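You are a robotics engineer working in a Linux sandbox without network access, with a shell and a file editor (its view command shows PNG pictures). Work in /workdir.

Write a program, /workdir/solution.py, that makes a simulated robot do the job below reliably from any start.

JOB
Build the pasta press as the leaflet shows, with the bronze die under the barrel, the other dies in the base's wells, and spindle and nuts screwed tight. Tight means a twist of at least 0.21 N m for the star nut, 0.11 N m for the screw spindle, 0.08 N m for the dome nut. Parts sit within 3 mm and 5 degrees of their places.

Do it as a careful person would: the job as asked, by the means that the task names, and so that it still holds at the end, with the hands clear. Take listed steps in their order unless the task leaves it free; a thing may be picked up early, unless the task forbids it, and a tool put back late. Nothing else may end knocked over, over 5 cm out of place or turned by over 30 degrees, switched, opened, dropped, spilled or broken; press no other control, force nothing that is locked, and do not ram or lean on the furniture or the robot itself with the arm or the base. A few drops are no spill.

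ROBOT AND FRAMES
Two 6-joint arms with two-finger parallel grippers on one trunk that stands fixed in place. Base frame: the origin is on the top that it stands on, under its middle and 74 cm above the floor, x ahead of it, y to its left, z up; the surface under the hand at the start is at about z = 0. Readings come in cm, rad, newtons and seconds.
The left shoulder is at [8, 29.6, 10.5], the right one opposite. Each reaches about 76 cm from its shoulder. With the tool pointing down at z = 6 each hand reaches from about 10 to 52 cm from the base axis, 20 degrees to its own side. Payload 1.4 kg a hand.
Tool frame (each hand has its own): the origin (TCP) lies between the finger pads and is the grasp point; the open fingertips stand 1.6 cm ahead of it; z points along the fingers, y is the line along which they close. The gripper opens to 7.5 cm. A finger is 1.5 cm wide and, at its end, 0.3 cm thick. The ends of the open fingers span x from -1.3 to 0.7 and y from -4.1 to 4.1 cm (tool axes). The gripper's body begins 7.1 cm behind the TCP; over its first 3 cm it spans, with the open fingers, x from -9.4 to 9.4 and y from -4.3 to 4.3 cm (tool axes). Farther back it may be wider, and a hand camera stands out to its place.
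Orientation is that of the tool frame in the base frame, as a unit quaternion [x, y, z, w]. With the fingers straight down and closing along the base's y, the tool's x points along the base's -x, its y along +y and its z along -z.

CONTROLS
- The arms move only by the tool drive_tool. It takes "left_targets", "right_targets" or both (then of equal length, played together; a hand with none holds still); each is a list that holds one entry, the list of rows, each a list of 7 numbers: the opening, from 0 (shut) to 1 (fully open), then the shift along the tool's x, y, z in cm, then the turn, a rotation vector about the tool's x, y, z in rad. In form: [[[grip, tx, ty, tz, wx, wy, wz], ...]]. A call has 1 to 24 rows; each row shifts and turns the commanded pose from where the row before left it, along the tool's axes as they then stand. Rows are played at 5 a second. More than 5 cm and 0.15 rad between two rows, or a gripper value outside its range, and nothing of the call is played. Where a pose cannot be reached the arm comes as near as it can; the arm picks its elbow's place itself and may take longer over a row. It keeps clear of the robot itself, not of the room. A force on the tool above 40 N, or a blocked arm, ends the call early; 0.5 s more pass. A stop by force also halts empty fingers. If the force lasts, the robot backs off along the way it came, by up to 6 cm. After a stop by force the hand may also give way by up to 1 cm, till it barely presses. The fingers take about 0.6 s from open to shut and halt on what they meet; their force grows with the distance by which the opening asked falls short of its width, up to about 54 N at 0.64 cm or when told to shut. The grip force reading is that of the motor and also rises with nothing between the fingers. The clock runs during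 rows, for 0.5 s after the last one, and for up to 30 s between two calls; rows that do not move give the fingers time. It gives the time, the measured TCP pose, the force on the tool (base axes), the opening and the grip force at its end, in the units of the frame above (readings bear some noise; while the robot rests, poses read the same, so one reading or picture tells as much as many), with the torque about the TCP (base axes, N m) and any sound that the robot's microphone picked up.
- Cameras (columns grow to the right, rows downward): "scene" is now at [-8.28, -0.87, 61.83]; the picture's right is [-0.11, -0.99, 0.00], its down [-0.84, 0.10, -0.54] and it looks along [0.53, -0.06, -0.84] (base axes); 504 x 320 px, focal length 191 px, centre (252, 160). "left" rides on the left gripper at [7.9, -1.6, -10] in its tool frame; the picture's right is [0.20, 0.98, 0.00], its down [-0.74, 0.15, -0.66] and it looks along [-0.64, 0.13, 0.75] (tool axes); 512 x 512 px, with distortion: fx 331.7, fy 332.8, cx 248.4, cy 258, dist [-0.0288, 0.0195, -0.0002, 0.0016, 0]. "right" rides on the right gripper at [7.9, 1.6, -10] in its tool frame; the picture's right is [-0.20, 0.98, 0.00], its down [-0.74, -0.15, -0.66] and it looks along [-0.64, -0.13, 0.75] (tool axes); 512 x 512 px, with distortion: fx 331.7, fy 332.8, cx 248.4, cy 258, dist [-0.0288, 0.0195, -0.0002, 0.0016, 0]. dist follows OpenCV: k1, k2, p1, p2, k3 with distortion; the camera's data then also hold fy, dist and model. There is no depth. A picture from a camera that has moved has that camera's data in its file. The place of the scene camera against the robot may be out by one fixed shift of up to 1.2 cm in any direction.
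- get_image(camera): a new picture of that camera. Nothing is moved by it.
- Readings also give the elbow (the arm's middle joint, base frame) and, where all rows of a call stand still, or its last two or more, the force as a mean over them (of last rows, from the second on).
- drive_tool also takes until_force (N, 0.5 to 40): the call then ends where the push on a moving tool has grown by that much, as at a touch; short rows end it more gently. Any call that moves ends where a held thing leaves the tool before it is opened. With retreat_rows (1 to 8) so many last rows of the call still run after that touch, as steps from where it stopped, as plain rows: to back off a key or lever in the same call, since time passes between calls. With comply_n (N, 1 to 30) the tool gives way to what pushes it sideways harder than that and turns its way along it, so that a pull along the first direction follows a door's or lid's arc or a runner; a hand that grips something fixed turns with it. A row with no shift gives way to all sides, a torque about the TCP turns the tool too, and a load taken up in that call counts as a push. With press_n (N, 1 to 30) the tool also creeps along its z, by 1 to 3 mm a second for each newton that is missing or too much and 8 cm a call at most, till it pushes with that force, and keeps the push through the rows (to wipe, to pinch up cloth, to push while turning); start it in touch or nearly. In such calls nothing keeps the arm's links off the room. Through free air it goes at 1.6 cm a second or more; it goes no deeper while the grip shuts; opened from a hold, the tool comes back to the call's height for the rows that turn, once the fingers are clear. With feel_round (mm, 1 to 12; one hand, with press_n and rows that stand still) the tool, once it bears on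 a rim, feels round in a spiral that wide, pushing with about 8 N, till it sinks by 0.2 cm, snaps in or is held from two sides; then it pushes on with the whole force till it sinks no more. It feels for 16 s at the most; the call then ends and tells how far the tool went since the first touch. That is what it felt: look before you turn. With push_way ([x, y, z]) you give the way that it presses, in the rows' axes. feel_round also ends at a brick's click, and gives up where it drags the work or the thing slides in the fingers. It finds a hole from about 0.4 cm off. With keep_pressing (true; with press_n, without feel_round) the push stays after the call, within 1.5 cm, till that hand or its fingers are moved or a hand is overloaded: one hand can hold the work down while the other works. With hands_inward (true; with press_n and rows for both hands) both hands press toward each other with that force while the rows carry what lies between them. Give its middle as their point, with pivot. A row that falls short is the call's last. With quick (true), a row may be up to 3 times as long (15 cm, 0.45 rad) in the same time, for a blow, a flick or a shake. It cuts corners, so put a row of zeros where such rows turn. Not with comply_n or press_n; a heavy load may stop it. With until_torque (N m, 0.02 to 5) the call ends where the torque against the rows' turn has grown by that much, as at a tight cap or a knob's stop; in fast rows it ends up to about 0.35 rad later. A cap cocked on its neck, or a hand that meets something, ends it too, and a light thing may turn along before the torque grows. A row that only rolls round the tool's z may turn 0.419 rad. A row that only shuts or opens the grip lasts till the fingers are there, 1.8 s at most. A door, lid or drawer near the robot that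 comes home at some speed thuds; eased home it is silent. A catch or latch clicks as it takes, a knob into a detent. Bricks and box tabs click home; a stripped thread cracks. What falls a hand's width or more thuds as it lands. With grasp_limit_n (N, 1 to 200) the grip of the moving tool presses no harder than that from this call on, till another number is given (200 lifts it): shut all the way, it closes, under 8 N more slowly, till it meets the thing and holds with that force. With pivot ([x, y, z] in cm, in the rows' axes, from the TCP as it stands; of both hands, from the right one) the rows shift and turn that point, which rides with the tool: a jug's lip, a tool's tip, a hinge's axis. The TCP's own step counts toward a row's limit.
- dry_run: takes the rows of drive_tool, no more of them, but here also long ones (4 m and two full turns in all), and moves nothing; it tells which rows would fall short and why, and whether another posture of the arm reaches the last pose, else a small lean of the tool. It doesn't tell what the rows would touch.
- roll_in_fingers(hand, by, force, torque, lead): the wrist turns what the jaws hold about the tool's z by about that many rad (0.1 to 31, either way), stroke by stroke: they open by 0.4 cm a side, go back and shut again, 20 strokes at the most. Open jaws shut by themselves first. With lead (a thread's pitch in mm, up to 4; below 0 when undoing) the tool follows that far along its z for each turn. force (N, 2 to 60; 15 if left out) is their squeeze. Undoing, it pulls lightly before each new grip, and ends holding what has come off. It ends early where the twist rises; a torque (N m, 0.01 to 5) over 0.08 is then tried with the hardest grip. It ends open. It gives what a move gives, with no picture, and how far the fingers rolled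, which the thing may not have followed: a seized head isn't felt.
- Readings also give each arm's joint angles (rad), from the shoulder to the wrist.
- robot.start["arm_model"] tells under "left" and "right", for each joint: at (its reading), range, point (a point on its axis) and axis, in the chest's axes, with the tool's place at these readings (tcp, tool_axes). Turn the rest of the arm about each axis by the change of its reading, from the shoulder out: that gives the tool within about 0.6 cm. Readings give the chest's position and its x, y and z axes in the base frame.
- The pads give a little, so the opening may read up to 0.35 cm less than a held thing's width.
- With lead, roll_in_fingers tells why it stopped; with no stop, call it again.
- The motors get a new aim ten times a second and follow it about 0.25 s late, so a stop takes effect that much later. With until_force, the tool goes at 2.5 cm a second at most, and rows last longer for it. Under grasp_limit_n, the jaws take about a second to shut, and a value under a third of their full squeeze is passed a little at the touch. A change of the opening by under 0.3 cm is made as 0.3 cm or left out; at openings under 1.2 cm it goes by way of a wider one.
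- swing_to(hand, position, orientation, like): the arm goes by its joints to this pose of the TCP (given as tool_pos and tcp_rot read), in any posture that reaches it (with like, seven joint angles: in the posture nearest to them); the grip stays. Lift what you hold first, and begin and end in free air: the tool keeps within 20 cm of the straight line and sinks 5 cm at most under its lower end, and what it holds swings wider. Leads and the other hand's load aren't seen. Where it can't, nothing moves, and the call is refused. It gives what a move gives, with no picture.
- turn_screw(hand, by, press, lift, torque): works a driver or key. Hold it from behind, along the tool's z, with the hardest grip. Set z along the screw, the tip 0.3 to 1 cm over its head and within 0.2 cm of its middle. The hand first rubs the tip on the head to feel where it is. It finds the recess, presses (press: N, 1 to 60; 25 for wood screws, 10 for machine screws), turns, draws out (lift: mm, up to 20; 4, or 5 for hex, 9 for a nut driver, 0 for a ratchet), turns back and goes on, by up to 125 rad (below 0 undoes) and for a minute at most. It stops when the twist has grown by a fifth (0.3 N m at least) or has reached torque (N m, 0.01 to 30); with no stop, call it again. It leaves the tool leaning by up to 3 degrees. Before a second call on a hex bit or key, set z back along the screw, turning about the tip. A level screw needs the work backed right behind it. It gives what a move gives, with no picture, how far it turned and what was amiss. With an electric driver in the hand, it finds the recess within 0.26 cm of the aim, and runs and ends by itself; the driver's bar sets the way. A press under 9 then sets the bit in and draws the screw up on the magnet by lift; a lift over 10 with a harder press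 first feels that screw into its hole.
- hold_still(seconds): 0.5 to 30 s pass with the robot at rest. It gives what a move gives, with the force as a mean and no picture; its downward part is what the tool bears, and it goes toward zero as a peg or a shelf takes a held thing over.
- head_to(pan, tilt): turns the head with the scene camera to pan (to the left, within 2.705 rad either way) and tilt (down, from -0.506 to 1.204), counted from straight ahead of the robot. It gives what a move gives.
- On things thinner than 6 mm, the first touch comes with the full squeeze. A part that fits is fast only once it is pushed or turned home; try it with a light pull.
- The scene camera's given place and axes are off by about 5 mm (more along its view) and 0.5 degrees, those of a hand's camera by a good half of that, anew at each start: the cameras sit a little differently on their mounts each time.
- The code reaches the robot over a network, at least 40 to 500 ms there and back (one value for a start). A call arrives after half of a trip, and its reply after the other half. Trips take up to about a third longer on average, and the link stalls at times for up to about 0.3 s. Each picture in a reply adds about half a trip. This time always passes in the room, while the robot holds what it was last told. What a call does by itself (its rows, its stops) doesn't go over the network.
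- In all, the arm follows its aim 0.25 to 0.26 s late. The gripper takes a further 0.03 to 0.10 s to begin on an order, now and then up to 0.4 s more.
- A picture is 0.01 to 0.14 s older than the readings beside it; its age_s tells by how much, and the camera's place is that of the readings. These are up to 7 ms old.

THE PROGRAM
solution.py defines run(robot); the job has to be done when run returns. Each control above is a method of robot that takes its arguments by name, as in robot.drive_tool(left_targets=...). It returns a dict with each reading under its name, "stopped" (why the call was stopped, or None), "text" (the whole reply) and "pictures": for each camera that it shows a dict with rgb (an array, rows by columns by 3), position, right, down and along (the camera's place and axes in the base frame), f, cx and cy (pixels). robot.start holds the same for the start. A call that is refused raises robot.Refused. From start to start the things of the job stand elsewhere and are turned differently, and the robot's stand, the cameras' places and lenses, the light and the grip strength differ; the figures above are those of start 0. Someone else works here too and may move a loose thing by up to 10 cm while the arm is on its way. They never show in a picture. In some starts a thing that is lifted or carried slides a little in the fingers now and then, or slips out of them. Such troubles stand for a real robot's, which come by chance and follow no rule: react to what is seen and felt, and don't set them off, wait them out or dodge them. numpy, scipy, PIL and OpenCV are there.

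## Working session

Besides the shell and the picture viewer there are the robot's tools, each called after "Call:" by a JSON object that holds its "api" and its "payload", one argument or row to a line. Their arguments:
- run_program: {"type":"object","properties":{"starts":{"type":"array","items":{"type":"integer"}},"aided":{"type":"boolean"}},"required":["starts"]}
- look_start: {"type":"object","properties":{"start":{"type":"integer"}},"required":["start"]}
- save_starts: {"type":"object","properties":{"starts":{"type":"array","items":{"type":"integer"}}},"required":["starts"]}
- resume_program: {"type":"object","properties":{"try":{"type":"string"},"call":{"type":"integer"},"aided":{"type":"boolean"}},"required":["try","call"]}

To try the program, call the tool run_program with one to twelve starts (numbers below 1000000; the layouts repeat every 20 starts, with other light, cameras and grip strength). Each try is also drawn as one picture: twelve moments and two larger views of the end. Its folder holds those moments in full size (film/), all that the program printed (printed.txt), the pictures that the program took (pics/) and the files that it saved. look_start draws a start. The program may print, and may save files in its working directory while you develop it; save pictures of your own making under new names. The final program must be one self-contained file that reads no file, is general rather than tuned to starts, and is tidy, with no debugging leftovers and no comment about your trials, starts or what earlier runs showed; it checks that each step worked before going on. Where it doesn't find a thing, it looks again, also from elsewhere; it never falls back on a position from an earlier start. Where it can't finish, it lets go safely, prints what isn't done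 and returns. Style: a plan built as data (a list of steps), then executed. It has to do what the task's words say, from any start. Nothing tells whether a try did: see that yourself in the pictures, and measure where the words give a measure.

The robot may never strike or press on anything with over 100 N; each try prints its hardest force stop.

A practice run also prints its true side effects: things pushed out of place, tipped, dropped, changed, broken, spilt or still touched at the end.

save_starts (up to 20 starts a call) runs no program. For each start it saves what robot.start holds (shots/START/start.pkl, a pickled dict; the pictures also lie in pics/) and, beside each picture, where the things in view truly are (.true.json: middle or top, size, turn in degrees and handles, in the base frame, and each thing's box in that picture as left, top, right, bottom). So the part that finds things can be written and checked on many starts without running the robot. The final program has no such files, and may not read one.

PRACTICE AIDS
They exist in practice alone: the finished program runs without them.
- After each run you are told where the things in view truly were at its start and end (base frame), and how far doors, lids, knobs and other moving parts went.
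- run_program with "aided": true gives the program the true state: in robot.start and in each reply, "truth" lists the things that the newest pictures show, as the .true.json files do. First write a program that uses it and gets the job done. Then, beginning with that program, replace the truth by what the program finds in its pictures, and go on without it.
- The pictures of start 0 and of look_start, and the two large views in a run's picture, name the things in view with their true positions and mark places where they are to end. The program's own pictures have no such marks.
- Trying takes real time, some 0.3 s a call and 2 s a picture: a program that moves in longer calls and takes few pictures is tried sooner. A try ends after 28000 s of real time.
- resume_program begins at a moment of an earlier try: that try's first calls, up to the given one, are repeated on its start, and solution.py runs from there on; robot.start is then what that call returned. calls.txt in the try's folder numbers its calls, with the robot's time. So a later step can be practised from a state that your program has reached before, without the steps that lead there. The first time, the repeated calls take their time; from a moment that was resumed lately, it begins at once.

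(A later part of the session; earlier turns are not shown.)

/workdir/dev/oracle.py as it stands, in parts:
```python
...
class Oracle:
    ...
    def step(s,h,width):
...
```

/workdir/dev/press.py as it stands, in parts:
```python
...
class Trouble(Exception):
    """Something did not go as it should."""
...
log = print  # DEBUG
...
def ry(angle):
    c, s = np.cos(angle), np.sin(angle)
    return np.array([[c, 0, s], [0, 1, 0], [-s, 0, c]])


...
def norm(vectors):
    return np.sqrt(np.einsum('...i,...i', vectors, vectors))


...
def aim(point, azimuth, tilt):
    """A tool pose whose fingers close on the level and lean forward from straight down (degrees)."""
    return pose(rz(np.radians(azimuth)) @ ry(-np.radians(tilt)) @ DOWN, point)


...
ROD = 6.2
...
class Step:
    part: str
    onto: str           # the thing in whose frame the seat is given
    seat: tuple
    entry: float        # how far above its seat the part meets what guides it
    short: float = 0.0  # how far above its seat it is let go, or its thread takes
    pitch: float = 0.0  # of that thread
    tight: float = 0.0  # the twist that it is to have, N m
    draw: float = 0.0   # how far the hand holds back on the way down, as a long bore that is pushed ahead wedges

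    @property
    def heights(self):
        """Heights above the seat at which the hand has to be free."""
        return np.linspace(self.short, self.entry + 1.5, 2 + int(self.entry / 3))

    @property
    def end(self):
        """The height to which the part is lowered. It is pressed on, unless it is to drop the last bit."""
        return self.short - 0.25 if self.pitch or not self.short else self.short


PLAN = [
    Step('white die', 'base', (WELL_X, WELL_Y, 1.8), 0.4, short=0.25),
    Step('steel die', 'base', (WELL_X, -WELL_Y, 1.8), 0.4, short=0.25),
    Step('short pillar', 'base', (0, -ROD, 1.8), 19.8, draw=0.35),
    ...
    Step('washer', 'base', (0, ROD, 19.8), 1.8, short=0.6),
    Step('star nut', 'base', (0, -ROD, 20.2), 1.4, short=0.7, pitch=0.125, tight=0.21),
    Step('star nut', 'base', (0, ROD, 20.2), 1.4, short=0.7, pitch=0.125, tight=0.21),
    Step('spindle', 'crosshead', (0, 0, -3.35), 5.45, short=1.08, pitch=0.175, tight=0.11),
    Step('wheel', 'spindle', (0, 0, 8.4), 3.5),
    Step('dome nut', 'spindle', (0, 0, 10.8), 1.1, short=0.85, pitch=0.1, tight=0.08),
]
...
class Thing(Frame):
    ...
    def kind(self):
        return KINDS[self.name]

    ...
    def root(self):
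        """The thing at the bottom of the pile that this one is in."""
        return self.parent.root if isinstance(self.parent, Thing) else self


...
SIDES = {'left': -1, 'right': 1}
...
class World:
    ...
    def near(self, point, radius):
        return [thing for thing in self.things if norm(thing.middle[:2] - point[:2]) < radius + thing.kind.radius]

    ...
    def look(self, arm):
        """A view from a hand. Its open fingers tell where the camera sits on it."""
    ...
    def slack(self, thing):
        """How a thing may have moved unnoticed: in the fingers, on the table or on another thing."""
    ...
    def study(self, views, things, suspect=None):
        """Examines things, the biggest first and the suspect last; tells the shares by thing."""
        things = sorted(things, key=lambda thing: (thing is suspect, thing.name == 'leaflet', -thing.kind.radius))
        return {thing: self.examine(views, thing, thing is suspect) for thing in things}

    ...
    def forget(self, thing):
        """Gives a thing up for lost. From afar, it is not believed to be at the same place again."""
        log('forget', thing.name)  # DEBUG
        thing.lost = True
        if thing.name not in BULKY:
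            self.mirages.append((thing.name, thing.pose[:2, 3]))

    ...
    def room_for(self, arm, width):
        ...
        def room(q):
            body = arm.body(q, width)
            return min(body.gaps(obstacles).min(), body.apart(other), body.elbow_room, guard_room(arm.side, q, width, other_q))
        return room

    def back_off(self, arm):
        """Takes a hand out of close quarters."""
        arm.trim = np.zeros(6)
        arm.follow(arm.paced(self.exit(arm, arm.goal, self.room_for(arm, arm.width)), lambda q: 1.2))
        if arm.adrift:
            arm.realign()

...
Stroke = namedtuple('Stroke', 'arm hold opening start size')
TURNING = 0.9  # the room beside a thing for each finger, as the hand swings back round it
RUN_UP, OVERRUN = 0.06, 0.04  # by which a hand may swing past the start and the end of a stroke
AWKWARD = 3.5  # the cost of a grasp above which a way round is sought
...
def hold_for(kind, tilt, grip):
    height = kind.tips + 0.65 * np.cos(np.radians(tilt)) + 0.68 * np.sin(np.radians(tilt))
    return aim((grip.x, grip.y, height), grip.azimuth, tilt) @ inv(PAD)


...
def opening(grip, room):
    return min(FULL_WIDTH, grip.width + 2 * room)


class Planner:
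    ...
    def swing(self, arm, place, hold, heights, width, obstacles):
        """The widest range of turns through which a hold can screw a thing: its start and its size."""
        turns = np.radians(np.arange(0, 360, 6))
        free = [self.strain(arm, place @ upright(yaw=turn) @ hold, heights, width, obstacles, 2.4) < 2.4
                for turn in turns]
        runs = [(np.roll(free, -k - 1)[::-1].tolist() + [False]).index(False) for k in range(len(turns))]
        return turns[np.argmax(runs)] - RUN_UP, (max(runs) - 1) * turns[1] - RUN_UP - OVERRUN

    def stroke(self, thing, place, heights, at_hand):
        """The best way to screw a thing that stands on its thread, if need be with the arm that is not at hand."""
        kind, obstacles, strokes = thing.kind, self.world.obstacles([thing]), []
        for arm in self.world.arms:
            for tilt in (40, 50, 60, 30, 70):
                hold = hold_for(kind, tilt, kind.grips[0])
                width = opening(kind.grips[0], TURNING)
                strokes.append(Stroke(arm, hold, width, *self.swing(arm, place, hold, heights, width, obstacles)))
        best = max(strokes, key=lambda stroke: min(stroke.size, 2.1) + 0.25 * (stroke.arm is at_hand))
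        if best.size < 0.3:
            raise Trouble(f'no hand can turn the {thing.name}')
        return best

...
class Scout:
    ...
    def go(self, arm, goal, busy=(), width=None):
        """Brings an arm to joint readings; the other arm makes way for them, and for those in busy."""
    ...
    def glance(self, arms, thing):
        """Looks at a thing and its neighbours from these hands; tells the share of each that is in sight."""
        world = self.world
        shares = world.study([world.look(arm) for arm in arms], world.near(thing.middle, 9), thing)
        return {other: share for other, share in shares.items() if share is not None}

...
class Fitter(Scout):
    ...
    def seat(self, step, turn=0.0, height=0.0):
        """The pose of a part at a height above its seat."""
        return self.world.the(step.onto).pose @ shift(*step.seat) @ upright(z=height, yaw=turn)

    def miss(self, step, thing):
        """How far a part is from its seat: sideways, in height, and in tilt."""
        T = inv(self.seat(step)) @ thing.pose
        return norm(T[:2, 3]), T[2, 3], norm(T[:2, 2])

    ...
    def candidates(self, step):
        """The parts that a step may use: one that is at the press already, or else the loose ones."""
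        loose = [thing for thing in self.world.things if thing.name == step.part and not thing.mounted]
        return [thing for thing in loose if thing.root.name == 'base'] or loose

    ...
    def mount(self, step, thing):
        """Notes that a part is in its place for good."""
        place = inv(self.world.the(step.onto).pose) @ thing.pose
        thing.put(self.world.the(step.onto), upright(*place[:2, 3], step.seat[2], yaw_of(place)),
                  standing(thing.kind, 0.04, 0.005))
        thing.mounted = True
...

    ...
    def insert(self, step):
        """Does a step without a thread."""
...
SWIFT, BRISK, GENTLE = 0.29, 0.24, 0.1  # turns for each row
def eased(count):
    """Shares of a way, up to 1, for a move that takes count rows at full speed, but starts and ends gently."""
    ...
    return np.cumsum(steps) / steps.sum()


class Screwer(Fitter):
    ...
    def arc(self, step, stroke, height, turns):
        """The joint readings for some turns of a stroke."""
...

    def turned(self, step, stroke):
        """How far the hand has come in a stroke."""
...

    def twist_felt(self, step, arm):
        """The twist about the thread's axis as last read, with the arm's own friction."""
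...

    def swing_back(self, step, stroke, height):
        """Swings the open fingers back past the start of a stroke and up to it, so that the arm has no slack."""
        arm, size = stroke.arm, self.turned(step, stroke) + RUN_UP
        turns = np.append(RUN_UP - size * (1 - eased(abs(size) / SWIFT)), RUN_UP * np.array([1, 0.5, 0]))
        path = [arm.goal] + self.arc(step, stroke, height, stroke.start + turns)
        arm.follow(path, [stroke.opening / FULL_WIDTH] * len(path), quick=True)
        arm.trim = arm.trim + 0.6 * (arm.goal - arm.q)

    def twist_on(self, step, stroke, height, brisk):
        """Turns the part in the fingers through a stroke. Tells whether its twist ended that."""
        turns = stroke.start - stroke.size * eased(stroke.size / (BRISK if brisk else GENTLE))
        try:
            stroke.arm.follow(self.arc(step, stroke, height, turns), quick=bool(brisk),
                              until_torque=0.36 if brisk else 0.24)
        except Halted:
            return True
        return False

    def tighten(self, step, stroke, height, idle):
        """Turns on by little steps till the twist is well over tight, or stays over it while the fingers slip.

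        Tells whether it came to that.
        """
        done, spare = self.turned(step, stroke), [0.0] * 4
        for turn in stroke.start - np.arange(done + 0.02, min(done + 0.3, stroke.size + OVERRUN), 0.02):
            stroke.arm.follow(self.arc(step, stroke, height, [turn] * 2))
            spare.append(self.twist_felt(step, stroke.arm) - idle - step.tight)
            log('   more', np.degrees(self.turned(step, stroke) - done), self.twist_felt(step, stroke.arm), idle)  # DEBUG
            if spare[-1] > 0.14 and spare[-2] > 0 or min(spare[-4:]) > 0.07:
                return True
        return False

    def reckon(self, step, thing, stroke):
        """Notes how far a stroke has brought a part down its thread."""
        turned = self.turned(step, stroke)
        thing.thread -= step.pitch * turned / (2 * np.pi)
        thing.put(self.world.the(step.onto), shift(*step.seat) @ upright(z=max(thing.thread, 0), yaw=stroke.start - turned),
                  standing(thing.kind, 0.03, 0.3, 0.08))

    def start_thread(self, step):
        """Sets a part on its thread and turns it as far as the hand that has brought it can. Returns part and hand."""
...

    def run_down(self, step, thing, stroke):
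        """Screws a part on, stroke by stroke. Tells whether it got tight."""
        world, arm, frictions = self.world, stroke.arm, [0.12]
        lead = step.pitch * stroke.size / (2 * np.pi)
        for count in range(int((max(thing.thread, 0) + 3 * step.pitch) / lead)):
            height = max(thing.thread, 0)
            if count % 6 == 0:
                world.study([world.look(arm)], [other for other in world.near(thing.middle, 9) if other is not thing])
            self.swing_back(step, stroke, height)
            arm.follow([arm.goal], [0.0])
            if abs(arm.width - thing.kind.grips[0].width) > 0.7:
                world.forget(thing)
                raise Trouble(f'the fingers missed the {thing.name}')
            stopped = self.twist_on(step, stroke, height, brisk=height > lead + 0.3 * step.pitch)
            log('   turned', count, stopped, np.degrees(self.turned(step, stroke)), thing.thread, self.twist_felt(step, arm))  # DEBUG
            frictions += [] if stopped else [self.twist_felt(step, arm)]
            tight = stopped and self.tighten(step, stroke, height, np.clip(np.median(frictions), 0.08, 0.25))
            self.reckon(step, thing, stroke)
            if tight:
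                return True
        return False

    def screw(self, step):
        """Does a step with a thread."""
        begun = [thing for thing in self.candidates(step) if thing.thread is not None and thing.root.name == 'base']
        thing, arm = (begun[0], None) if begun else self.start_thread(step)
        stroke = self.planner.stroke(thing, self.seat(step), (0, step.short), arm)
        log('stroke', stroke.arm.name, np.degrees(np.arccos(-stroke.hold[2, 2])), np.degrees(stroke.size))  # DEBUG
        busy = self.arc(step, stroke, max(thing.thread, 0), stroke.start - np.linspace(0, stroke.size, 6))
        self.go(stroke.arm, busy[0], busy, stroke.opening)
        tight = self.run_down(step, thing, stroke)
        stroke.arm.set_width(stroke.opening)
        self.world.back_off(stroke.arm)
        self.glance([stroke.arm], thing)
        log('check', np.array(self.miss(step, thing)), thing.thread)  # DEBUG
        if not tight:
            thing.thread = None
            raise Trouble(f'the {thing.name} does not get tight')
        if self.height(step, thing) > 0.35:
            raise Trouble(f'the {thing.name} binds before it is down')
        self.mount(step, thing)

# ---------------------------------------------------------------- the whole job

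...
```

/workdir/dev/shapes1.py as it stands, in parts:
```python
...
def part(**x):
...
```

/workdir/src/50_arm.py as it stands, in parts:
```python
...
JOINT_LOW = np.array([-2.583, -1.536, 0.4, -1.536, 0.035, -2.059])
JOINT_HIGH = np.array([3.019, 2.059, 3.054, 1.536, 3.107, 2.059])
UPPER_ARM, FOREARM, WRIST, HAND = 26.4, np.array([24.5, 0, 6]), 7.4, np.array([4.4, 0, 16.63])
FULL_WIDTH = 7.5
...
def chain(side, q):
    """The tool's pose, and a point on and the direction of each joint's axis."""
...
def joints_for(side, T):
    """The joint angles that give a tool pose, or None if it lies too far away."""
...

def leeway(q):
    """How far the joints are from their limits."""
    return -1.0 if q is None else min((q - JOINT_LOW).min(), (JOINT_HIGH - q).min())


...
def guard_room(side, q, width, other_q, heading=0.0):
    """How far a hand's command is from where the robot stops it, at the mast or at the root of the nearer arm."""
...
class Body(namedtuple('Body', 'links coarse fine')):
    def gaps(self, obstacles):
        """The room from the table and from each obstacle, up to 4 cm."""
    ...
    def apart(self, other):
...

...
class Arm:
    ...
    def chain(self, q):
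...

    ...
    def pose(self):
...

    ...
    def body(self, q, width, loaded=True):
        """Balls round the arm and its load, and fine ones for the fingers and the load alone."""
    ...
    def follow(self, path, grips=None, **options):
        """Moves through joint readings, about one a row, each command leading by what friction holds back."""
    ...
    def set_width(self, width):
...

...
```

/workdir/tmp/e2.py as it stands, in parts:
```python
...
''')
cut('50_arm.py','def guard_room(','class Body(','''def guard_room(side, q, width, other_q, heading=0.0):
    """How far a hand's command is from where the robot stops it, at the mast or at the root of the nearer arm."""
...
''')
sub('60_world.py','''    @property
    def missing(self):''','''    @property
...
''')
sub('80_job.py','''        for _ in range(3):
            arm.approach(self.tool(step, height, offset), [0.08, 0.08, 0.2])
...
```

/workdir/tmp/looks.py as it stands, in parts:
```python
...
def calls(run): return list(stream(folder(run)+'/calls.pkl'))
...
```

View /workdir/tmp/m0.png

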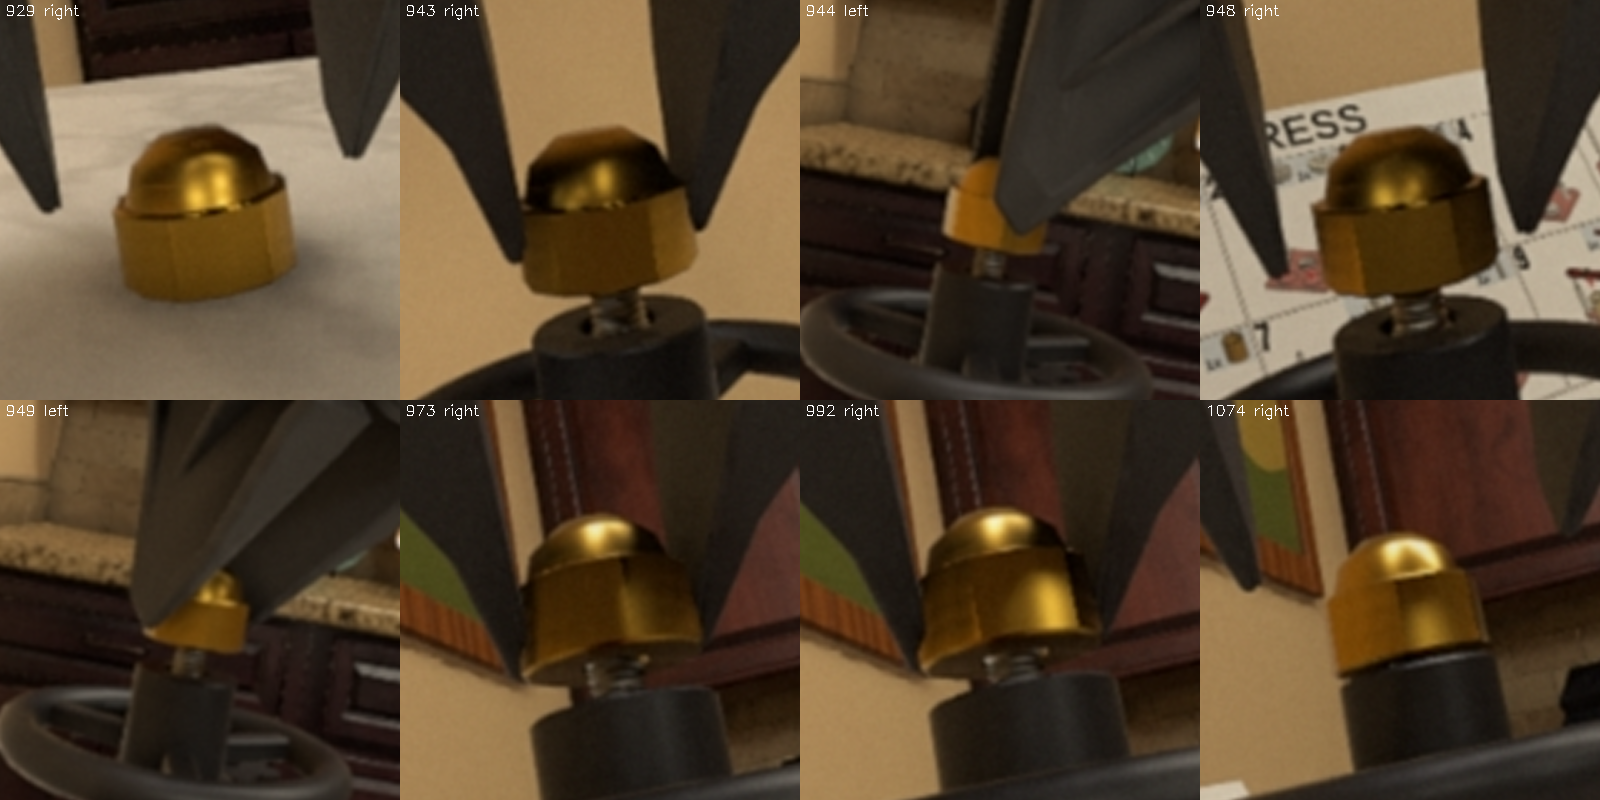

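```bash
cd /workdir/tmp; cat > t9.py <<'E'
from looks import *
def radial(q): return 2+UPPER_ARM*np.sin(q[1])+(ry(q[1]+q[2]-np.pi/2)@FOREARM)[0]-WRIST*np.sin(q[1]+q[2]+q[3]-np.pi)
rd=lambda r,h:pose(Rotation.from_quat(r[h+'_tcp_rot']).as_matrix(),r[h+'_tool_pos'])
print('rest',radial(joints_for(1,aim((22,-42,26),-30,40))))
for run in ('032_start209','032_start200','032_start208','032_start217'):
    C=calls(run); cmd={h:rd(C[0][2],h) for h in SIDES}; low=[]
    for nm,kw,r,n in C[1:]:
        for h in SIDES:
            if nm=='swing_to' and kw['hand']==h: cmd[h]=pose(Rotation.from_quat(kw['orientation']).as_matrix(),kw['position']); continue
            rows=kw.get(h+'_targets',[[]])[0]; m=99
            for row in rows:
                cmd[h]=cmd[h]@pose(Rotation.from_rotvec(row[4:]).as_matrix(),row[1:4]); q=joints_for(SIDES[h],cmd[h])
                if q is not None: m=min(m,radial(q))
            short=[(k,r[k]) for k in r if 'out of' in k]
            if rows and (m<7 or short): low.append((n,h,round(m,1))+((str(short)[:230],) if short and len(low)<14 else ()))
        if nm!='get_image' and (r['stopped'] or any('out of' in k for k in r)):
            for h in SIDES: cmd[h]=rd(r,h)
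    print(run,len(low)); [print('  ',l) for l in low[:16]]
E
python3 t9.py; cd ..; F='approach\|option\|sight'; sed -n '331,345p;396,412p' runs/032_start200/log.txt | grep -v "$F" | cut -c1-220; sed -n '425,446p' runs/032_start208/log.txt | grep -v "option" | cut -c1-200
```

```text
rest 12.763644701290865
032_start209 9
   (15, 'left', np.float64(0.1))
   (314, 'left', np.float64(2.1))
   (376, 'left', np.float64(0.5))
   (377, 'left', np.float64(6.1))
   (398, 'left', np.float64(5.3))
   (871, 'left', np.float64(4.9))
   (903, 'right', np.float64(13.6), '[(\'right hand out of reach, approached as far as the arm can\', "row 1 (row 1: the arm would meet the robot\'s body; short by 0.4 cm and 0.017 rad)")]')
   (904, 'left', np.float64(5.1))
   (906, 'left', np.float64(5.9))
032_start200 4
   (199, 'left', np.float64(0.7), '[(\'left hand out of reach, approached as far as the arm can\', "row 9 (row 9: the arm can\'t take that pose from this posture; short by 1.0 cm and 0.035 rad)")]')
   (201, 'left', np.float64(0.5))
   (203, 'left', np.float64(1.8))
   (307, 'left', np.float64(3.9))
032_start208 4
   (206, 'left', np.float64(4.2))
   (217, 'left', np.float64(4.9))
   (494, 'left', np.float64(6.7))
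   (993, 'left', np.float64(6.6))
032_start217 12
   (820, 'left', np.float64(0.2))
   (821, 'left', np.float64(0.4), '[(\'left hand out of reach, approached as far as the arm can\', "row 5 (row 5: the arm can\'t take that pose from this posture; short by 1.4 cm and 0.052 rad)")]')
   (822, 'left', np.float64(0.1), "[('left hand out of reach, approached as far as the arm can', 'row 6 (row 6: joint 4 at its end (1 is at the shoulder); short by 1.9 cm and 0.087 rad)')]")
   (823, 'left', np.float64(0.6), "[('left hand out of reach, approached as far as the arm can', 'row 2 (row 2: joint 4 at its end (1 is at the shoulder); short by 1.0 cm and 0.052 rad)')]")
   (824, 'left', np.float64(1.5), "[('left hand out of reach, approached as far as the arm can', 'row 1 (row 1: joint 4 at its end (1 is at the shoulder); short by 2.6 cm and 0.122 rad)')]")
   (825, 'left', np.float64(1.4), "[('left hand out of reach, approached as far as the arm can', 'row 1 (row 1: joint 4 at its end (1 is at the shoulder); short by 2.7 cm and 0.122 rad)')]")
   (826, 'left', np.float64(1.4), "[('left hand out of reach, approached as far as the arm can', 'row 1 (row 1: joint 4 at its end (1 is at the shoulder); short by 2.8 cm and 0.122 rad)')]")
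   (827, 'left', np.float64(1.3), "[('left hand out of reach, approached as far as the arm can', 'row 1 (row 1: joint 4 at its end (1 is at the shoulder); short by 2.7 cm and 0.122 rad)')]")
   (828, 'left', np.float64(1.4), "[('left hand out of reach, approached as far as the arm can', 'row 1 (row 1: joint 4 at its end (1 is at the shoulder); short by 2.7 cm and 0.122 rad)')]")
   (829, 'left', np.float64(1.4), "[('left hand out of reach, approached as far as the arm can', 'row 1 (row 1: joint 4 at its end (1 is at the shoulder); short by 2.9 cm and 0.14 rad)')]")
   (830, 'left', np.float64(1.5), "[('left hand out of reach, approached as far as the arm can', 'row 1 (row 1: joint 4 at its end (1 is at the shoulder); short by 3.1 cm and 0.14 rad)')]")
   (831, 'left', np.float64(1.4), "[('left hand out of reach, approached as far as the arm can', 'row 1 (row 1: joint 4 at its end (1 is at the shoulder); short by 2.9 cm and 0.14 rad)')]")
 184  418.0 STEP 5 bronze die
 184  418.0 grasp right 4.86 20 False
 186  431.4    travel right [0.0 0.6 1.1 mm 0.1 -0.2 0.1 deg] False
 187  431.4    look right base 0.93 d1.1; leaflet 0.98 d1.1; bronze die 0.91 d1.3
 190  435.3    look right base 0.75 d1.1; leaflet 1.00 d1.3; bronze die 0.85 d1.3
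 192  440.2 gripped 4.65 off [0.0 -0.6 0.8 mm 0.1 0.1 0.1 deg]
 195  452.6    travel left [1.7 0.4 1.2 mm -0.0 0.6 -0.1 deg] False
 197  462.1    travel right [4.7 2.3 1.9 mm -0.1 1.4 0.1 deg] True
 199  466.6 TROUBLE the left arm fell short
 199  466.6 SAVED 5 real 1034 cpu 54
 203  472.6    travel left [1.2 -0.6 -0.6 mm 0.4 0.4 -0.1 deg] False
 206  483.2    travel right [7.0 -1.1 1.1 mm 0.0 1.8 0.3 deg] True
 208  484.2    look scene rack 0.90 d0.9; base 0.82 d0.9; die plate 0.80 d1.0; crosshead 0.92 d0.9; wheel 0.78 d0.9; barrel 0.99 d0.9; piston 0.93 d0.9; white die 0.95 d0.9; steel die 0.96 d0.9; bronze die 0.92 d0.9; sta
 270  602.8 STEP 7 piston
 270  602.8 grasp right 0.78 30 False
 272  611.6    travel right [-1.2 0.8 -1.2 mm 0.2 -0.1 -0.2 deg] False
 273  611.6    slack piston 0.19 181 0.25 179 False
 273  611.6    look right leaflet 1.00 d0.8; piston 0.19 d0.8
 273  611.6 forget piston
 273  611.6 TROUBLE the piston is not where it should be
 273  611.6 SAVED 7 real 1474 cpu 67
 275  620.4    travel left [1.5 0.8 -0.9 mm -0.3 0.5 -0.4 deg] False
 276  624.1    travel right [-1.8 -0.2 -2.7 mm 0.2 -0.5 -0.3 deg] False
 277  624.1    look scene rack 0.91 d0.2; base 0.82 d0.2; die plate 0.74 d0.2; crosshead 0.92 d0.2; wheel 0.81 d0.3; barrel 0.85 d0.2; white die 0.95 d0.2; steel die 0.96 d0.2; star nut 0.79 d0.3; star nut 0.79 d0.2; spi
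 200  515.0 gripped 1.52 off [-2.1 0.4 -2.6 mm -0.2 -0.5 -0.0 deg]
 202  523.1    travel left [-0.6 -0.1 -0.8 mm -0.2 -0.3 0.2 deg] False
 204  532.2    travel right [5.4 2.4 -2.1 mm -0.3 2.1 -0.7 deg] True
 206  538.7    travel left [-0.4 -7.0 -0.1 mm 0.6 0.3 -1.3 deg] True
 209  539.9    look right left base 0.97 d0.7; short pillar 0.73 d0.9; leaflet 0.95 d0.7; die plate 0.91 d1.5
 211  545.9    approach [-0.25 -1.82 -3.89]
 212  548.6    approach [-1.44 -0.86 -5.49]
 213  551.4    approach [-2.35 -0.35 -5.22]
 215  551.4    slack die plate 0.39 491 0.86 498 True
 215  551.4    slack die plate 0.39 491 0.86 497 False
 215  551.4    look right left base 0.97 d0.3; short pillar 0.82 d0.4; leaflet 0.96 d0.3; die plate 0.90 d0.9
 215  551.4 miss [-2.0 -0.6 -5.9 mm 2.8 -1.3 0.9 deg] sd [0.4 0.3 0.4 mm 0.2 0.2 0.3 deg]
 215  551.4 TROUBLE the right arm cannot reach that far
 215  551.4 SAVED 4 real 1169 cpu 62
 217  559.6    travel left [1.7 -0.2 -0.5 mm 0.3 0.2 0.7 deg] True
 220  571.4    travel right [7.8 1.5 -0.4 mm -0.3 2.1 0.3 deg] False
 221  571.4    look scene rack 0.86 d0.7; base 0.84 d0.9; die plate 0.93 d2.5; crosshead 0.94 d0.7; wheel 0.84 d0.8; barrel 0.88 d0.7; piston 0.86 d0.7; white die 0.95 d0.9; steel die 0.96 d0.9; bronz
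 221  571.4 TROUBLE the right arm cannot reach that far
 221  571.4 SAVED 4 real 1218 cpu 63
 223  573.8    look scene rack 0.87 d0.3; base 0.85 d0.2; die plate 0.91 d0.6; crosshead 0.94 d0.3; wheel 0.84 d0.4; barrel 0.87 d0.3; piston 0.86 d0.3; white die 0.95 d0.2; steel die 0.96 d0.2; bronz
 224  581.3    travel right [7.4 5.5 0.9 mm -0.7 1.3 1.2 deg] True
 226  582.4    look right base 0.88 d0.2; die plate 0.88 d0.3
```

```bash
cd /workdir/tmp; cat > t9.py <<'E'
from looks import *
rd=lambda r,h:pose(Rotation.from_quat(r[h+'_tcp_rot']).as_matrix(),r[h+'_tool_pos'])
for run in ('032_start209','032_start200','032_start208'):
    C=calls(run); cmd={h:rd(C[0][2],h) for h in SIDES}; Q=[]
    for nm,kw,r,n in C[1:]:
        for h in SIDES:
            if nm=='swing_to' and kw['hand']==h: cmd[h]=pose(Rotation.from_quat(kw['orientation']).as_matrix(),kw['position']); continue
            for row in kw.get(h+'_targets',[[]])[0]:
                cmd[h]=cmd[h]@pose(Rotation.from_rotvec(row[4:]).as_matrix(),row[1:4]); q=joints_for(SIDES[h],cmd[h])
                if q is not None: Q.append(q)
        if nm!='get_image' and (r['stopped'] or any('out of' in k for k in r)):
            for h in SIDES: cmd[h]=rd(r,h)
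    Q=np.array(Q); print(run,len(Q),'\n',np.percentile(Q,[0,.2,1,99,99.8,100],axis=0))
E
python3 t9.py; cat ed.py; cat ../dev/oracle.py
```

```text
032_start209 7264 
 [[-3.11 -1.    0.54 -0.11  0.45 -3.02]
 [-2.1  -0.95  0.62 -0.1   0.45 -1.96]
 [-1.41 -0.86  0.72  0.01  0.51 -1.4 ]
 [ 1.55  0.59  2.69  1.45  2.68  1.76]
 [ 1.72  0.78  2.83  1.52  2.8   1.98]
 [ 3.14  0.84  2.84  3.37  2.8   2.  ]]
032_start200 7787 
 [[-0.81 -0.88  0.55 -0.54  0.35 -1.94]
 [-0.73 -0.73  0.63 -0.3   0.38 -1.68]
 [-0.71 -0.64  0.71 -0.16  0.38 -1.35]
 [ 1.3   0.67  2.54  1.45  2.8   1.22]
 [ 1.37  0.93  2.75  1.5   2.8   1.28]
 [ 2.76  0.98  2.84  3.46  2.84  3.13]]
032_start208 8621 
 [[-1.93 -0.95  0.42 -0.48  0.29 -1.99]
 [-1.91 -0.88  0.54 -0.32  0.32 -1.96]
 [-0.97 -0.78  0.68 -0.16  0.33 -1.63]
 [ 1.45  0.96  2.69  1.45  2.75  1.48]
 [ 1.59  1.02  2.81  1.49  2.76  1.58]
 [ 1.6   1.04  2.86  1.52  2.8   1.84]]
def sub(f,*pairs):
    p='/workdir/src/'+f; s=open(p).read()
    for a,b in zip(pairs[::2],pairs[1::2]):
        assert s.count(a)==1,(f,a,s.count(a)); s=s.replace(a,b)
    open(p,'w').write(s)
def cut(f,a,b,new):
    p='/workdir/src/'+f; s=open(p).read(); assert s.count(a)==1,(f,a,s.count(a)); i=s.index(a); j=s.index(b,i) if b else len(s)
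    open(p,'w').write(s[:i]+new+s[j:])
"""kinematic stand-in with perfect vision: runs the whole logic offline. usage: oracle.py "[layouts]" [events] """
import sys,pickle,copy,time,traceback; sys.path.insert(0,'/workdir/dev')
import press
from press import *
np.set_printoptions(precision=2,suppress=True,linewidth=170)
class Obj:
    def __init__(s,name,T): s.name,s.T,s.kind,s.thread,s.home=name,T,KINDS[name],None,T
class Oracle:
    class Refused(Exception): pass
    def __init__(s,n,events={}):
        s.start=pickle.load(open(f'/workdir/shots/{n}/start.pkl','rb')); s.t=0; s.n=0; s.pics=0; s.events=dict(events); s.slow=0
        s.objs=[Obj(k,T) for k,T in pickle.load(open(f'/workdir/dev/layouts/full{n}.pkl','rb'))]
        s.objs+=[Obj(k,s.the('rack').T@shift(*p)) for k,*p in RACK]
        s.T={h:pose(Rotation.from_quat(s.start[h+'_tcp_rot']).as_matrix(),s.start[h+'_tool_pos']) for h in SIDES}; s.w={h:7.5 for h in SIDES}
        s.q={h:joints_for(SIDES[h],s.T[h]) for h in SIDES}; s.held={h:None for h in SIDES}; s.tq={h:0 for h in SIDES}
        s.wall=upright(yaw=np.radians(40))@shift(80) if n in(0,11) else shift(90); s.hits={}; s.travelling=False; s.k=-1; s.gaze=None
    def the(s,name): return next(o for o in s.objs if o.name==name)
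    def arm(s,h): return s.job.world.arms[h=='right']
    def seat(s): st=PLAN[s.k]; return s.the(st.onto).T@shift(*st.seat)
    def reply(s,stopped=None):
        r={'stopped':stopped,'t':s.t}; s.n+=1; s.t+=.3
        for h in SIDES:
            T=chain(SIDES[h],s.q[h])[0]
            r[h+'_tcp_rot']=Rotation.from_matrix(T[:3,:3]).as_quat(); r[h+'_tool_pos']=T[:3,3]; r[h+'_grip_width']=s.w[h]
            r[h+'_force']=[0,0,0]; r[h+'_wrist_torque']=[0,0,.1+s.tq[h]]
        return r
    def drop(s,h,aside=0):
        o=s.held[h][0]; s.held[h]=None; s.tq[h]=0; st=PLAN[s.k]; M=inv(s.seat())@o.T
        if o.thread is not None: return
        if norm(M[:2,3])<.5 and M[2,3]<st.entry+.2: o.T=s.seat()@upright(z=st.short*(st.pitch>0),yaw=yaw_of(M))
        elif norm((o.T-o.home)[:2,3])<1 and not aside: o.T=o.home
        else:
            ob=Obstacles([(p.T,x) for p in s.objs if p is not o for x in p.kind.shape if x.form!='mark']+[(np.eye(4),x) for x in STAND]); p=o.T[:2,3]; rng=np.random.default_rng(0); r=0
            while ob.gaps(np.array([[*p,.5,o.kind.radius]])).min()<(2 if aside else 0): r+=.2; p=o.T[:2,3]+rng.normal(0,r,2)
            o.T=upright(*p,0,yaw_of(o.T))
    def step(s,h,width):
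        arm=s.arm(h); q=joints_for(SIDES[h],s.T[h]); lag,droop=friction(SIDES[h],q); q=q+droop; s.q[h]=np.clip(s.q[h],q-lag,q+lag)
        T=arm.chain(s.q[h])[0]
        if s.held[h] and width>s.held[h][2]: s.drop(h)
        if not s.held[h] and width==0:
            pad=(T@PAD)[:3,3]
            for o in s.objs:
                l=apply(inv(o.T),pad)
                if o.kind.grips and abs(l[2]-(hold_for(o.kind,40,o.kind.grips[0])@PAD)[2,3])<.6 and (g:=[g for g in o.kind.grips+o.kind.spare for k in BOTH if norm(l[:2]-np.array(g[1:3])*k)<.7]) and s.w[h]>g[0].width-.2: s.held[h]=[o,inv(T)@o.T,g[0].width]; break
        s.w[h]=width
        if s.held[h]:
            o,rel,wd=s.held[h]; s.w[h]=wd-.05; st=PLAN[s.k]; M=inv(s.seat())@T@rel; z=M[2,3]
            if o.thread is not None:
                o.thread+=np.angle(np.exp(1j*(yaw_of(T@rel)-yaw_of(o.T))))*st.pitch/2/np.pi; z=max(o.thread,0); s.tq[h]=max(-o.thread,0)/st.pitch*2*np.pi*1.7; o.tq=max(getattr(o,'tq',0),s.tq[h]); s.slow+=.2
            elif norm(M[:2,3])<.5 and z<st.short*(st.pitch>0):
                z=st.short*(st.pitch>0); o.thread=z if st.pitch else None
            if z!=M[2,3]:
                T=shift(z=z-M[2,3])@T; q=arm.solve(T); s.q[h]=s.q[h] if q is None else q
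            o.T=T@rel
        if s.travelling:
            o=s.held[h] and s.held[h][0]; placed=[(p.name,p.T,x) for p in s.objs if p is not o for x in p.kind.shape if x.form!='mark']+[('wall',s.wall,box(20,200,0,200))]
            g=arm.body(s.q[h],s.w[h]).gaps(Obstacles([p[1:] for p in placed])); k=np.argmin(g)
            if g[k]<-.15: key=(s.k,h,placed[k-1][0] if k else 'table'); s.hits[key]=min(s.hits.get(key,0),round(float(g[k]),1))
    def drive_tool(s,**k):
        for h in SIDES:
            rows=k.get(h+'_targets',[[]])[0]; assert len(rows)<=24; t0=s.tq[h]; f=3 if k.get('quick') else 1
            for row in rows:
                assert norm(np.array(row[1:4]))<=5*f and norm(np.array(row[4:]))<=.15*f and 0<=row[0]<=1
                s.T[h]=s.T[h]@pose(Rotation.from_rotvec(row[4:]).as_matrix(),row[1:4]); s.t+=.2; s.step(h,row[0]*7.5); stop=None
                if s.tq[h]-t0>k.get('until_torque',9): stop='torque'
                ev=s.events.get(s.k)
                if s.held[h] and ev and ev[0]=='drop':
                    s.events[s.k]=('drop',ev[1]-1)
                    if ev[1]<=0: s.drop(h,1); s.w[h]=0; del s.events[s.k]; stop='the held thing left the tool'
                if stop: s.T[h]=chain(SIDES[h],s.q[h])[0]; s.t+=.5; return s.reply(stop)
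        s.t+=.5; return s.reply()
    def swing_to(s,hand,position,orientation,like):
        s.T[hand]=pose(Rotation.from_quat(orientation).as_matrix(),position); s.t+=1; return s.reply()
    def head_to(s,pan,tilt): s.gaze=(pan,tilt); return s.reply()
    def get_image(s,camera):
        p=dict(s.start['pictures'][camera]); T=camera_pose(p); s.pics+=1; s.n+=1; s.t+=.3
        if camera=='scene': p0,t0=s.start['head pan, tilt']; T=pose(rz(s.gaze[0])@ry(s.gaze[1]-t0)@rz(-p0)@T[:3,:3],T[:3,3])
        else: T=chain(SIDES[camera],s.q[camera])[0]@s.arm(camera).lens
        p['right'],p['down'],p['along'],p['position']=T[:3].T
        return {'pictures':{camera:p}}
O=[None]
def observe(w,views,thing,suspect=False):
    if all(len(Match(view,thing.kind.lines or thing.kind.shape,thing.pose,np.zeros((6,1)),thing.middle,w.cover(view.eye,[thing])).edges(np.zeros(1))[0])<(12 if view.camera is w.head else 20) for view in views): return None
    o=min((o for o in O[0].objs if o.name==thing.name),key=lambda o:norm((o.T-thing.pose)[:3,3]))
    if norm((o.T-thing.pose)[:3,3])>1.5: return .1
    T=o.T if thing.kind.fold else o.T@upright(yaw=yaw_of(inv(o.T)@thing.pose))
    thing.relative=T if thing.parent is None else inv(thing.parent.pose)@T
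    return .85
def options(w,view,thing,cells):
    for o in O[0].objs:
        if o.name==thing.name and o.T[2,3]<.2 and norm(cells-o.T[:3,3]).min()<1.5: yield .9,o.name,o.T
View._map_edges=lambda s:None; World.observe=World.examine=observe; World.options=options; World.trial=lambda *a:Trial(None,None,NO_FIT)
_travel=World.travel; _rise=Arm.rise; _init=Job.__init__; _do=Job.do; _hover=Fitter.hover
def watched(f):
    def g(*a,**k):
        O[0].travelling=True
        try: return f(*a,**k)
        finally: O[0].travelling=False
    return g
World.travel=watched(_travel); Arm.rise=watched(_rise)
def init(j,robot): _init(j,robot); robot.job=j
def do(j,step): O[0].k+=1; return _do(j,step)
def hover(j,thing,grasp):
    s=O[0]; ev=s.events.get(s.k)
    if ev and ev[0]=='move':
        del s.events[s.k]; name=ev[1] or thing.root.name; o=min((o for o in s.objs if o.name==name),key=lambda o:norm((o.T-thing.pose)[:3,3])); rng=np.random.default_rng(s.k)
        group=[p for p in s.objs if p is o or p.T[2,3]>.5 and name in('rack','base') and norm((p.T-o.T)[:2,3])<11]
        ob=Obstacles([(p.T,x) for p in s.objs if p not in group for x in p.kind.shape if x.form!='mark']+[(np.eye(4),x) for x in STAND])
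        for _ in range(200):
            d=shift(*(rz(rng.uniform(0,7))[:,0]*rng.uniform(4,10)))
            if ob.gaps(np.insert(apply(d@o.T,o.kind.skin),3,0,1)).min()>2.5: break
        else: d=np.eye(4)
        for p in group: p.T=d@p.T; p.home=d@p.home
    return _hover(j,thing,grasp)
Job.__init__=init; Job.do=do; Fitter.hover=hover
if __name__=='__main__':
  for n in eval(sys.argv[1]):
    s=O[0]=Oracle(n,eval(sys.argv[2]) if len(sys.argv)>2 else {}); f=open(f'/workdir/tmp/w/oracle{n}.txt','w'); notes=[]; t0=time.process_time()
    def log(*a):
        print(s.n,f'{s.t:.0f} cpu {time.process_time()-t0:.0f}',*a,file=f,flush=True)
        if a[0] in('TROUBLE','no watcher'): notes.append(f'{s.k}: {a[-1]}')
        if a[0]=='grasp' and (a[4] or a[2]>4): notes.append(f'{s.k}: {"staged" if a[4] else ""} {a[2]:.1f}')
        if a[0]=='stroke': notes.append(f'{a[1][0]}{a[3]:.0f}')
        if a[0]=='search': notes.append('s')
    press.log=log; press.print=lambda *a:notes.append(' '.join(map(str,a))[:70]) if 'Stopped' in a[0] or 'clear' in a[0] else None
    try: run(s)
    except Exception: notes.append(traceback.format_exc()[-700:])
    print(n,f'sim {s.t:.0f} (gripped {s.slow:.0f}) calls {s.n} pics {s.pics} cpu {time.process_time()-t0:.0f}',notes,s.hits,[round(o.tq,2) for o in s.objs if hasattr(o,'tq')],flush=True)
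```

```bash
cd /workdir; cat > tmp/e40.py <<'E'
import sys; sys.path.insert(0,'/workdir/tmp'); from ed import *
sub('50_arm.py','''def leeway(q):
    """How far the joints are from their limits."""
    return -1.0 if q is None else min((q - JOINT_LOW).min(), (JOINT_HIGH - q).min())
''','''def outreach(q):
    """How far the hand's heel is from coming over the first joint, where a pose no longer tells the posture."""
    return (UPPER_ARM * np.sin(q[1]) + ry(q[1] + q[2] - np.pi / 2)[0] @ FOREARM + WRIST * np.sin(q[1] + q[2] + q[3])) - 1.5


def leeway(q):
    """How far the joints are from their limits."""
    return -1.0 if q is None else min((q - JOINT_LOW).min(), (JOINT_HIGH - q).min(), outreach(q) / 15)
''')
sub('60_world.py','''            return min(body.gaps(obstacles).min(), body.apart(other), body.elbow_room, guard_room(arm.side, q, width, other_q))
''','''            return min(body.gaps(obstacles).min(), body.apart(other), body.elbow_room, outreach(q),
                       guard_room(arm.side, q, width, other_q))
''')
sub('70_planner.py','''TURNING = 0.9  # the room beside a thing for each finger, as the hand swings back round it
''','''TURNING = (1.7, 1.3, 0.9)  # the room beside a thing for each finger, as the hand swings back round it
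''','''                hold = hold_for(kind, tilt, kind.grips[0])
                width = opening(kind.grips[0], TURNING)
                strokes.append(Stroke(arm, hold, width, *self.swing(arm, place, hold, heights, width, obstacles)))
        best = max(strokes, key=lambda stroke: min(stroke.size, 2.1) + 0.25 * (stroke.arm is at_hand))
''','''                hold = hold_for(kind, tilt, kind.grips[0])
                for width in (opening(kind.grips[0], room) for room in TURNING):
                    strokes.append(Stroke(arm, hold, width, *self.swing(arm, place, hold, heights, width, obstacles)))
        best = max(strokes, key=lambda stroke: min(stroke.size, 2.1) + 0.25 * (stroke.arm is at_hand) + 0.12 * stroke.opening)
''')
sub('25_plan.py','''    tight: float = 0.0  # the twist that it is to have, N m
''','''    tight: float = 0.0  # the twist that it is to have, N m
    flats: int = 360    # in how many ways the part settles between the fingers in one turn
''',"(0, -ROD, 20.2), 1.4, short=0.7, pitch=0.125, tight=0.21)","(0, -ROD, 20.2), 1.4, short=0.7, pitch=0.125, tight=0.21, flats=6)",
"(0, ROD, 20.2), 1.4, short=0.7, pitch=0.125, tight=0.21)","(0, ROD, 20.2), 1.4, short=0.7, pitch=0.125, tight=0.21, flats=6)",
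"(0, 0, 8.4), 3.5)","(0, 0, 8.45), 3.45)",
"(0, 0, 10.8), 1.1, short=0.85, pitch=0.1, tight=0.08)","(0, 0, 10.9), 1.0, short=0.75, pitch=0.1, tight=0.08, flats=6)",
'''        return self.short - 0.25 if self.pitch or not self.short else self.short
''','''        return self.short - 0.25 if self.pitch or not self.short else self.short

    def advance(self, turn):
        """How far down its thread a stroke brings the part."""
        return self.pitch * round(turn * self.flats / (2 * np.pi)) / self.flats
''')
cut('80_job.py','    def swing_back(','    def tighten(','''    def swing_back(self, step, stroke, height):
        """Swings the open fingers back past the start of a stroke and up to it, so that the arm has no slack."""
        arm, size = stroke.arm, self.turned(step, stroke) + RUN_UP
        if arm.width < stroke.opening - 0.5:
            arm.set_width(stroke.opening)
        turns = np.append(RUN_UP - size * (1 - eased(abs(size) / SWIFT)), RUN_UP * np.array([1, 0.5, 0]))
        arm.follow(self.arc(step, stroke, height, stroke.start + turns), quick=True)
        arm.trim = arm.trim + 0.6 * (arm.goal - arm.q)

    def seize(self, thing, arm):
        """Shuts the fingers on a part that stands on its thread."""
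        arm.follow([arm.goal], [0.0])
        if arm.width > thing.kind.grips[0].width + 0.4:
            arm.set_width(0)
        if abs(arm.width - thing.kind.grips[0].width) > 0.7:
            self.world.forget(thing)
            raise Trouble(f'the fingers missed the {thing.name}')

    def twist_on(self, step, stroke, height, brisk):
        """Turns the part in the fingers through a stroke and lets it go, unless its twist ends that. Tells if it did."""
        path = self.arc(step, stroke, height, stroke.start - stroke.size * eased(stroke.size / (BRISK if brisk else GENTLE)))
        try:
            stroke.arm.follow(path + path[-1:], [0.0] * len(path) + [stroke.opening / FULL_WIDTH], quick=bool(brisk),
                              until_torque=0.36 if brisk else 0.24)
        except Halted:
            stroke.arm.grip = 0.0
            return True
        return False

''')
sub('80_job.py','thing.thread -= step.pitch * turned / (2 * np.pi)','thing.thread -= step.advance(turned)')
cut('80_job.py','    def run_down(','# ---------------------------------------------------------------- the whole job','''    def run_down(self, step, thing, stroke):
        """Screws a part on, stroke by stroke; some may be lost to slipping. Tells whether it got tight."""
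        world, arm, frictions, lead = self.world, stroke.arm, [0.12], step.advance(stroke.size)
        for count in range(int((2 * max(thing.thread, 0) + 3 * step.pitch) / lead)):
            height = max(thing.thread, 0)
            if count % 6 == 0:
                world.study([world.look(arm)], [other for other in world.near(thing.middle, 9) if other is not thing])
            self.swing_back(step, stroke, height)
            self.seize(thing, arm)
            log('   shut', arm.width)  # DEBUG
            stopped = self.twist_on(step, stroke, height, brisk=height > lead + 0.3 * step.pitch)
            log('   turned', count, stopped, np.degrees(self.turned(step, stroke)), thing.thread, self.twist_felt(step, arm), arm.width)  # DEBUG
            frictions += [] if stopped else [self.twist_felt(step, arm)]
            tight = stopped and self.tighten(step, stroke, height, np.clip(np.median(frictions), 0.08, 0.25))
            self.reckon(step, thing, stroke)
            if tight:
                return True
        return False

    def screw(self, step):
        """Does a step with a thread."""
        begun = [thing for thing in self.candidates(step) if thing.thread is not None and thing.root.name == 'base']
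        thing, arm = (begun[0], None) if begun else self.start_thread(step)
        stroke = self.planner.stroke(thing, self.seat(step), (0, step.short), arm)
        log('stroke', stroke.arm.name, np.degrees(np.arccos(-stroke.hold[2, 2])), np.degrees(stroke.size), stroke.opening)  # DEBUG
        busy = self.arc(step, stroke, max(thing.thread, 0), stroke.start - np.linspace(0, stroke.size, 6))
        self.go(stroke.arm, busy[0], busy, stroke.opening)
        tight = self.run_down(step, thing, stroke)
        stroke.arm.set_width(stroke.opening)
        self.world.back_off(stroke.arm)
        self.glance([stroke.arm], thing)
        log('check', np.array(self.miss(step, thing)), thing.thread)  # DEBUG
        height = self.height(step, thing)
        if not tight:
            thing.thread = height if height < step.short - 0.15 else None  # or it has never caught the thread
            raise Trouble(f'the {thing.name} does not get tight')
        if height > 0.35:
            raise Trouble(f'the {thing.name} binds before it is down')
        self.mount(step, thing)


''')
E
python3 tmp/e40.py && python3 build.py && python3 - <<'E'
import sys; sys.path.insert(0,'/workdir/dev')
from press import *
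q=joints_for(1,aim((22,-42,26),-30,40)); T,p,a=chain(1,q); print(outreach(q), norm((p[4]-p[0])[:2])-3.5)
E
(python3 dev/oracle.py "[0,3,6,9]" > tmp/o1.txt &) ; python3 dev/oracle.py "[8,17,2,13]"; sleep 5; cat tmp/o1.txt; grep -h stroke tmp/w/oracle{0,3,6,9,8,17,2,13}.txt | cut -c1-120
```

```text
9.263644701290865 9.263644701290863
8 sim 1735 (gripped 210) calls 849 pics 212 cpu 82 ['s', 's', 's', '0: no watcher', '3: staged 0.3', '4: no watcher', '5:  4.9', '10: staged 2.2', 'l108', 'l108', 'l102', 'l102'] {} [np.float64(0.36), np.float64(0.47), np.float64(0.37), np.float64(0.33)]
17 sim 1712 (gripped 200) calls 846 pics 219 cpu 70 ['4: staged 0.1', '5:  4.9', 'r126', '14: staged 1.0', 'l108', 'l114', '17: staged 5.3', 'l108'] {} [np.float64(0.36), np.float64(0.36), np.float64(0.35), np.float64(0.52)]
2 sim 1751 (gripped 204) calls 858 pics 219 cpu 76 ['4: staged 0.1', '5:  5.1', '10: staged 2.0', 'l108', '14: staged 1.9', 'l114', 'l114', 'l108'] {} [np.float64(0.38), np.float64(0.37), np.float64(0.36), np.float64(0.52)]
13 sim 1728 (gripped 204) calls 846 pics 217 cpu 67 ['s', '3: staged 0.3', '5:  5.0', 'l108', '14: staged 1.6', 'l114', 'l114', 'l108'] {} [np.float64(0.37), np.float64(0.38), np.float64(0.35), np.float64(0.52)]
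0 sim 1630 (gripped 201) calls 797 pics 205 cpu 62 ['5:  4.8', 'r120', 'r114', 'r114', 'r108'] {} [np.float64(0.35), np.float64(0.38), np.float64(0.36), np.float64(0.52)]
3 sim 1615 (gripped 204) calls 802 pics 208 cpu 57 ['5:  4.9', 'l108', 'l108', 'l114', 'l108'] {} [np.float64(0.37), np.float64(0.35), np.float64(0.37), np.float64(0.52)]
6 sim 1660 (gripped 198) calls 825 pics 217 cpu 65 ['s', 's', '5:  5.0', 'r120', '14: staged 4.9', 'l114', 'l120', '17: staged 0.1', 'l108'] {} [np.float64(0.35), np.float64(0.35), np.float64(0.36), np.float64(0.34)]
9 sim 1806 (gripped 223) calls 876 pics 213 cpu 84 ['s', '0: no watcher', '4: no watcher', '5:  4.9', '10: staged 0.6', 'l108', '14: staged 1.0', 'l96', 'l102', '17: staged 1.7', 'l96'] {} [np.float64(0.37), np.float64(0.37), np.float64(0.37), np.float64(0.33)]
392 765 cpu 45 stroke right 50.0 120.27042204869176 6.3
483 958 cpu 50 stroke right 40.00000000000001 114.27042204869178 6.3
579 1163 cpu 54 stroke right 50.0 114.27042204869178 5.0
706 1422 cpu 60 stroke right 59.99999999999999 108.27042204869177 5.9
391 747 cpu 40 stroke left 40.00000000000001 108.27042204869177 6.3
486 941 cpu 44 stroke left 40.00000000000001 108.27042204869177 6.3
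583 1142 cpu 49 stroke left 50.0 114.27042204869178 5.0
712 1411 cpu 56 stroke left 70.0 108.27042204869177 5.9
392 740 cpu 38 stroke right 59.99999999999999 120.27042204869176 6.3
497 958 cpu 51 stroke left 50.0 114.27042204869178 6.3
591 1159 cpu 55 stroke left 50.0 120.27042204869176 5.0
732 1449 cpu 63 stroke left 59.99999999999999 108.27042204869177 5.9
405 803 cpu 57 stroke left 40.00000000000001 108.27042204869177 6.3
520 1049 cpu 65 stroke left 40.00000000000001 96.27042204869177 6.3
623 1263 cpu 70 stroke left 40.00000000000001 102.27042204869177 5.800000000000001
773 1567 cpu 81 stroke left 70.0 96.27042204869177 5.9
426 839 cpu 63 stroke left 40.00000000000001 108.27042204869177 6.3
522 1039 cpu 68 stroke left 50.0 108.27042204869177 6.3
620 1246 cpu 72 stroke left 40.00000000000001 102.27042204869177 5.0
752 1514 cpu 80 stroke left 59.99999999999999 102.27042204869177 5.9
406 778 cpu 43 stroke right 70.0 126.27042204869177 6.3
512 1003 cpu 49 stroke left 40.00000000000001 108.27042204869177 6.3
611 1213 cpu 53 stroke left 50.0 114.27042204869178 5.0
755 1505 cpu 68 stroke left 70.0 108.27042204869177 5.9
426 828 cpu 55 stroke left 40.00000000000001 108.27042204869177 6.3
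539 1064 cpu 63 stroke left 50.0 114.27042204869178 6.3
634 1269 cpu 67 stroke left 50.0 114.27042204869178 5.0
765 1541 cpu 74 stroke left 70.0 108.27042204869177 5.9
416 807 cpu 49 stroke left 40.00000000000001 108.27042204869177 6.3
531 1048 cpu 55 stroke left 50.0 114.27042204869178 6.3
626 1251 cpu 59 stroke left 50.0 114.27042204869178 5.0
755 1519 cpu 65 stroke left 70.0 108.27042204869177 5.9
```

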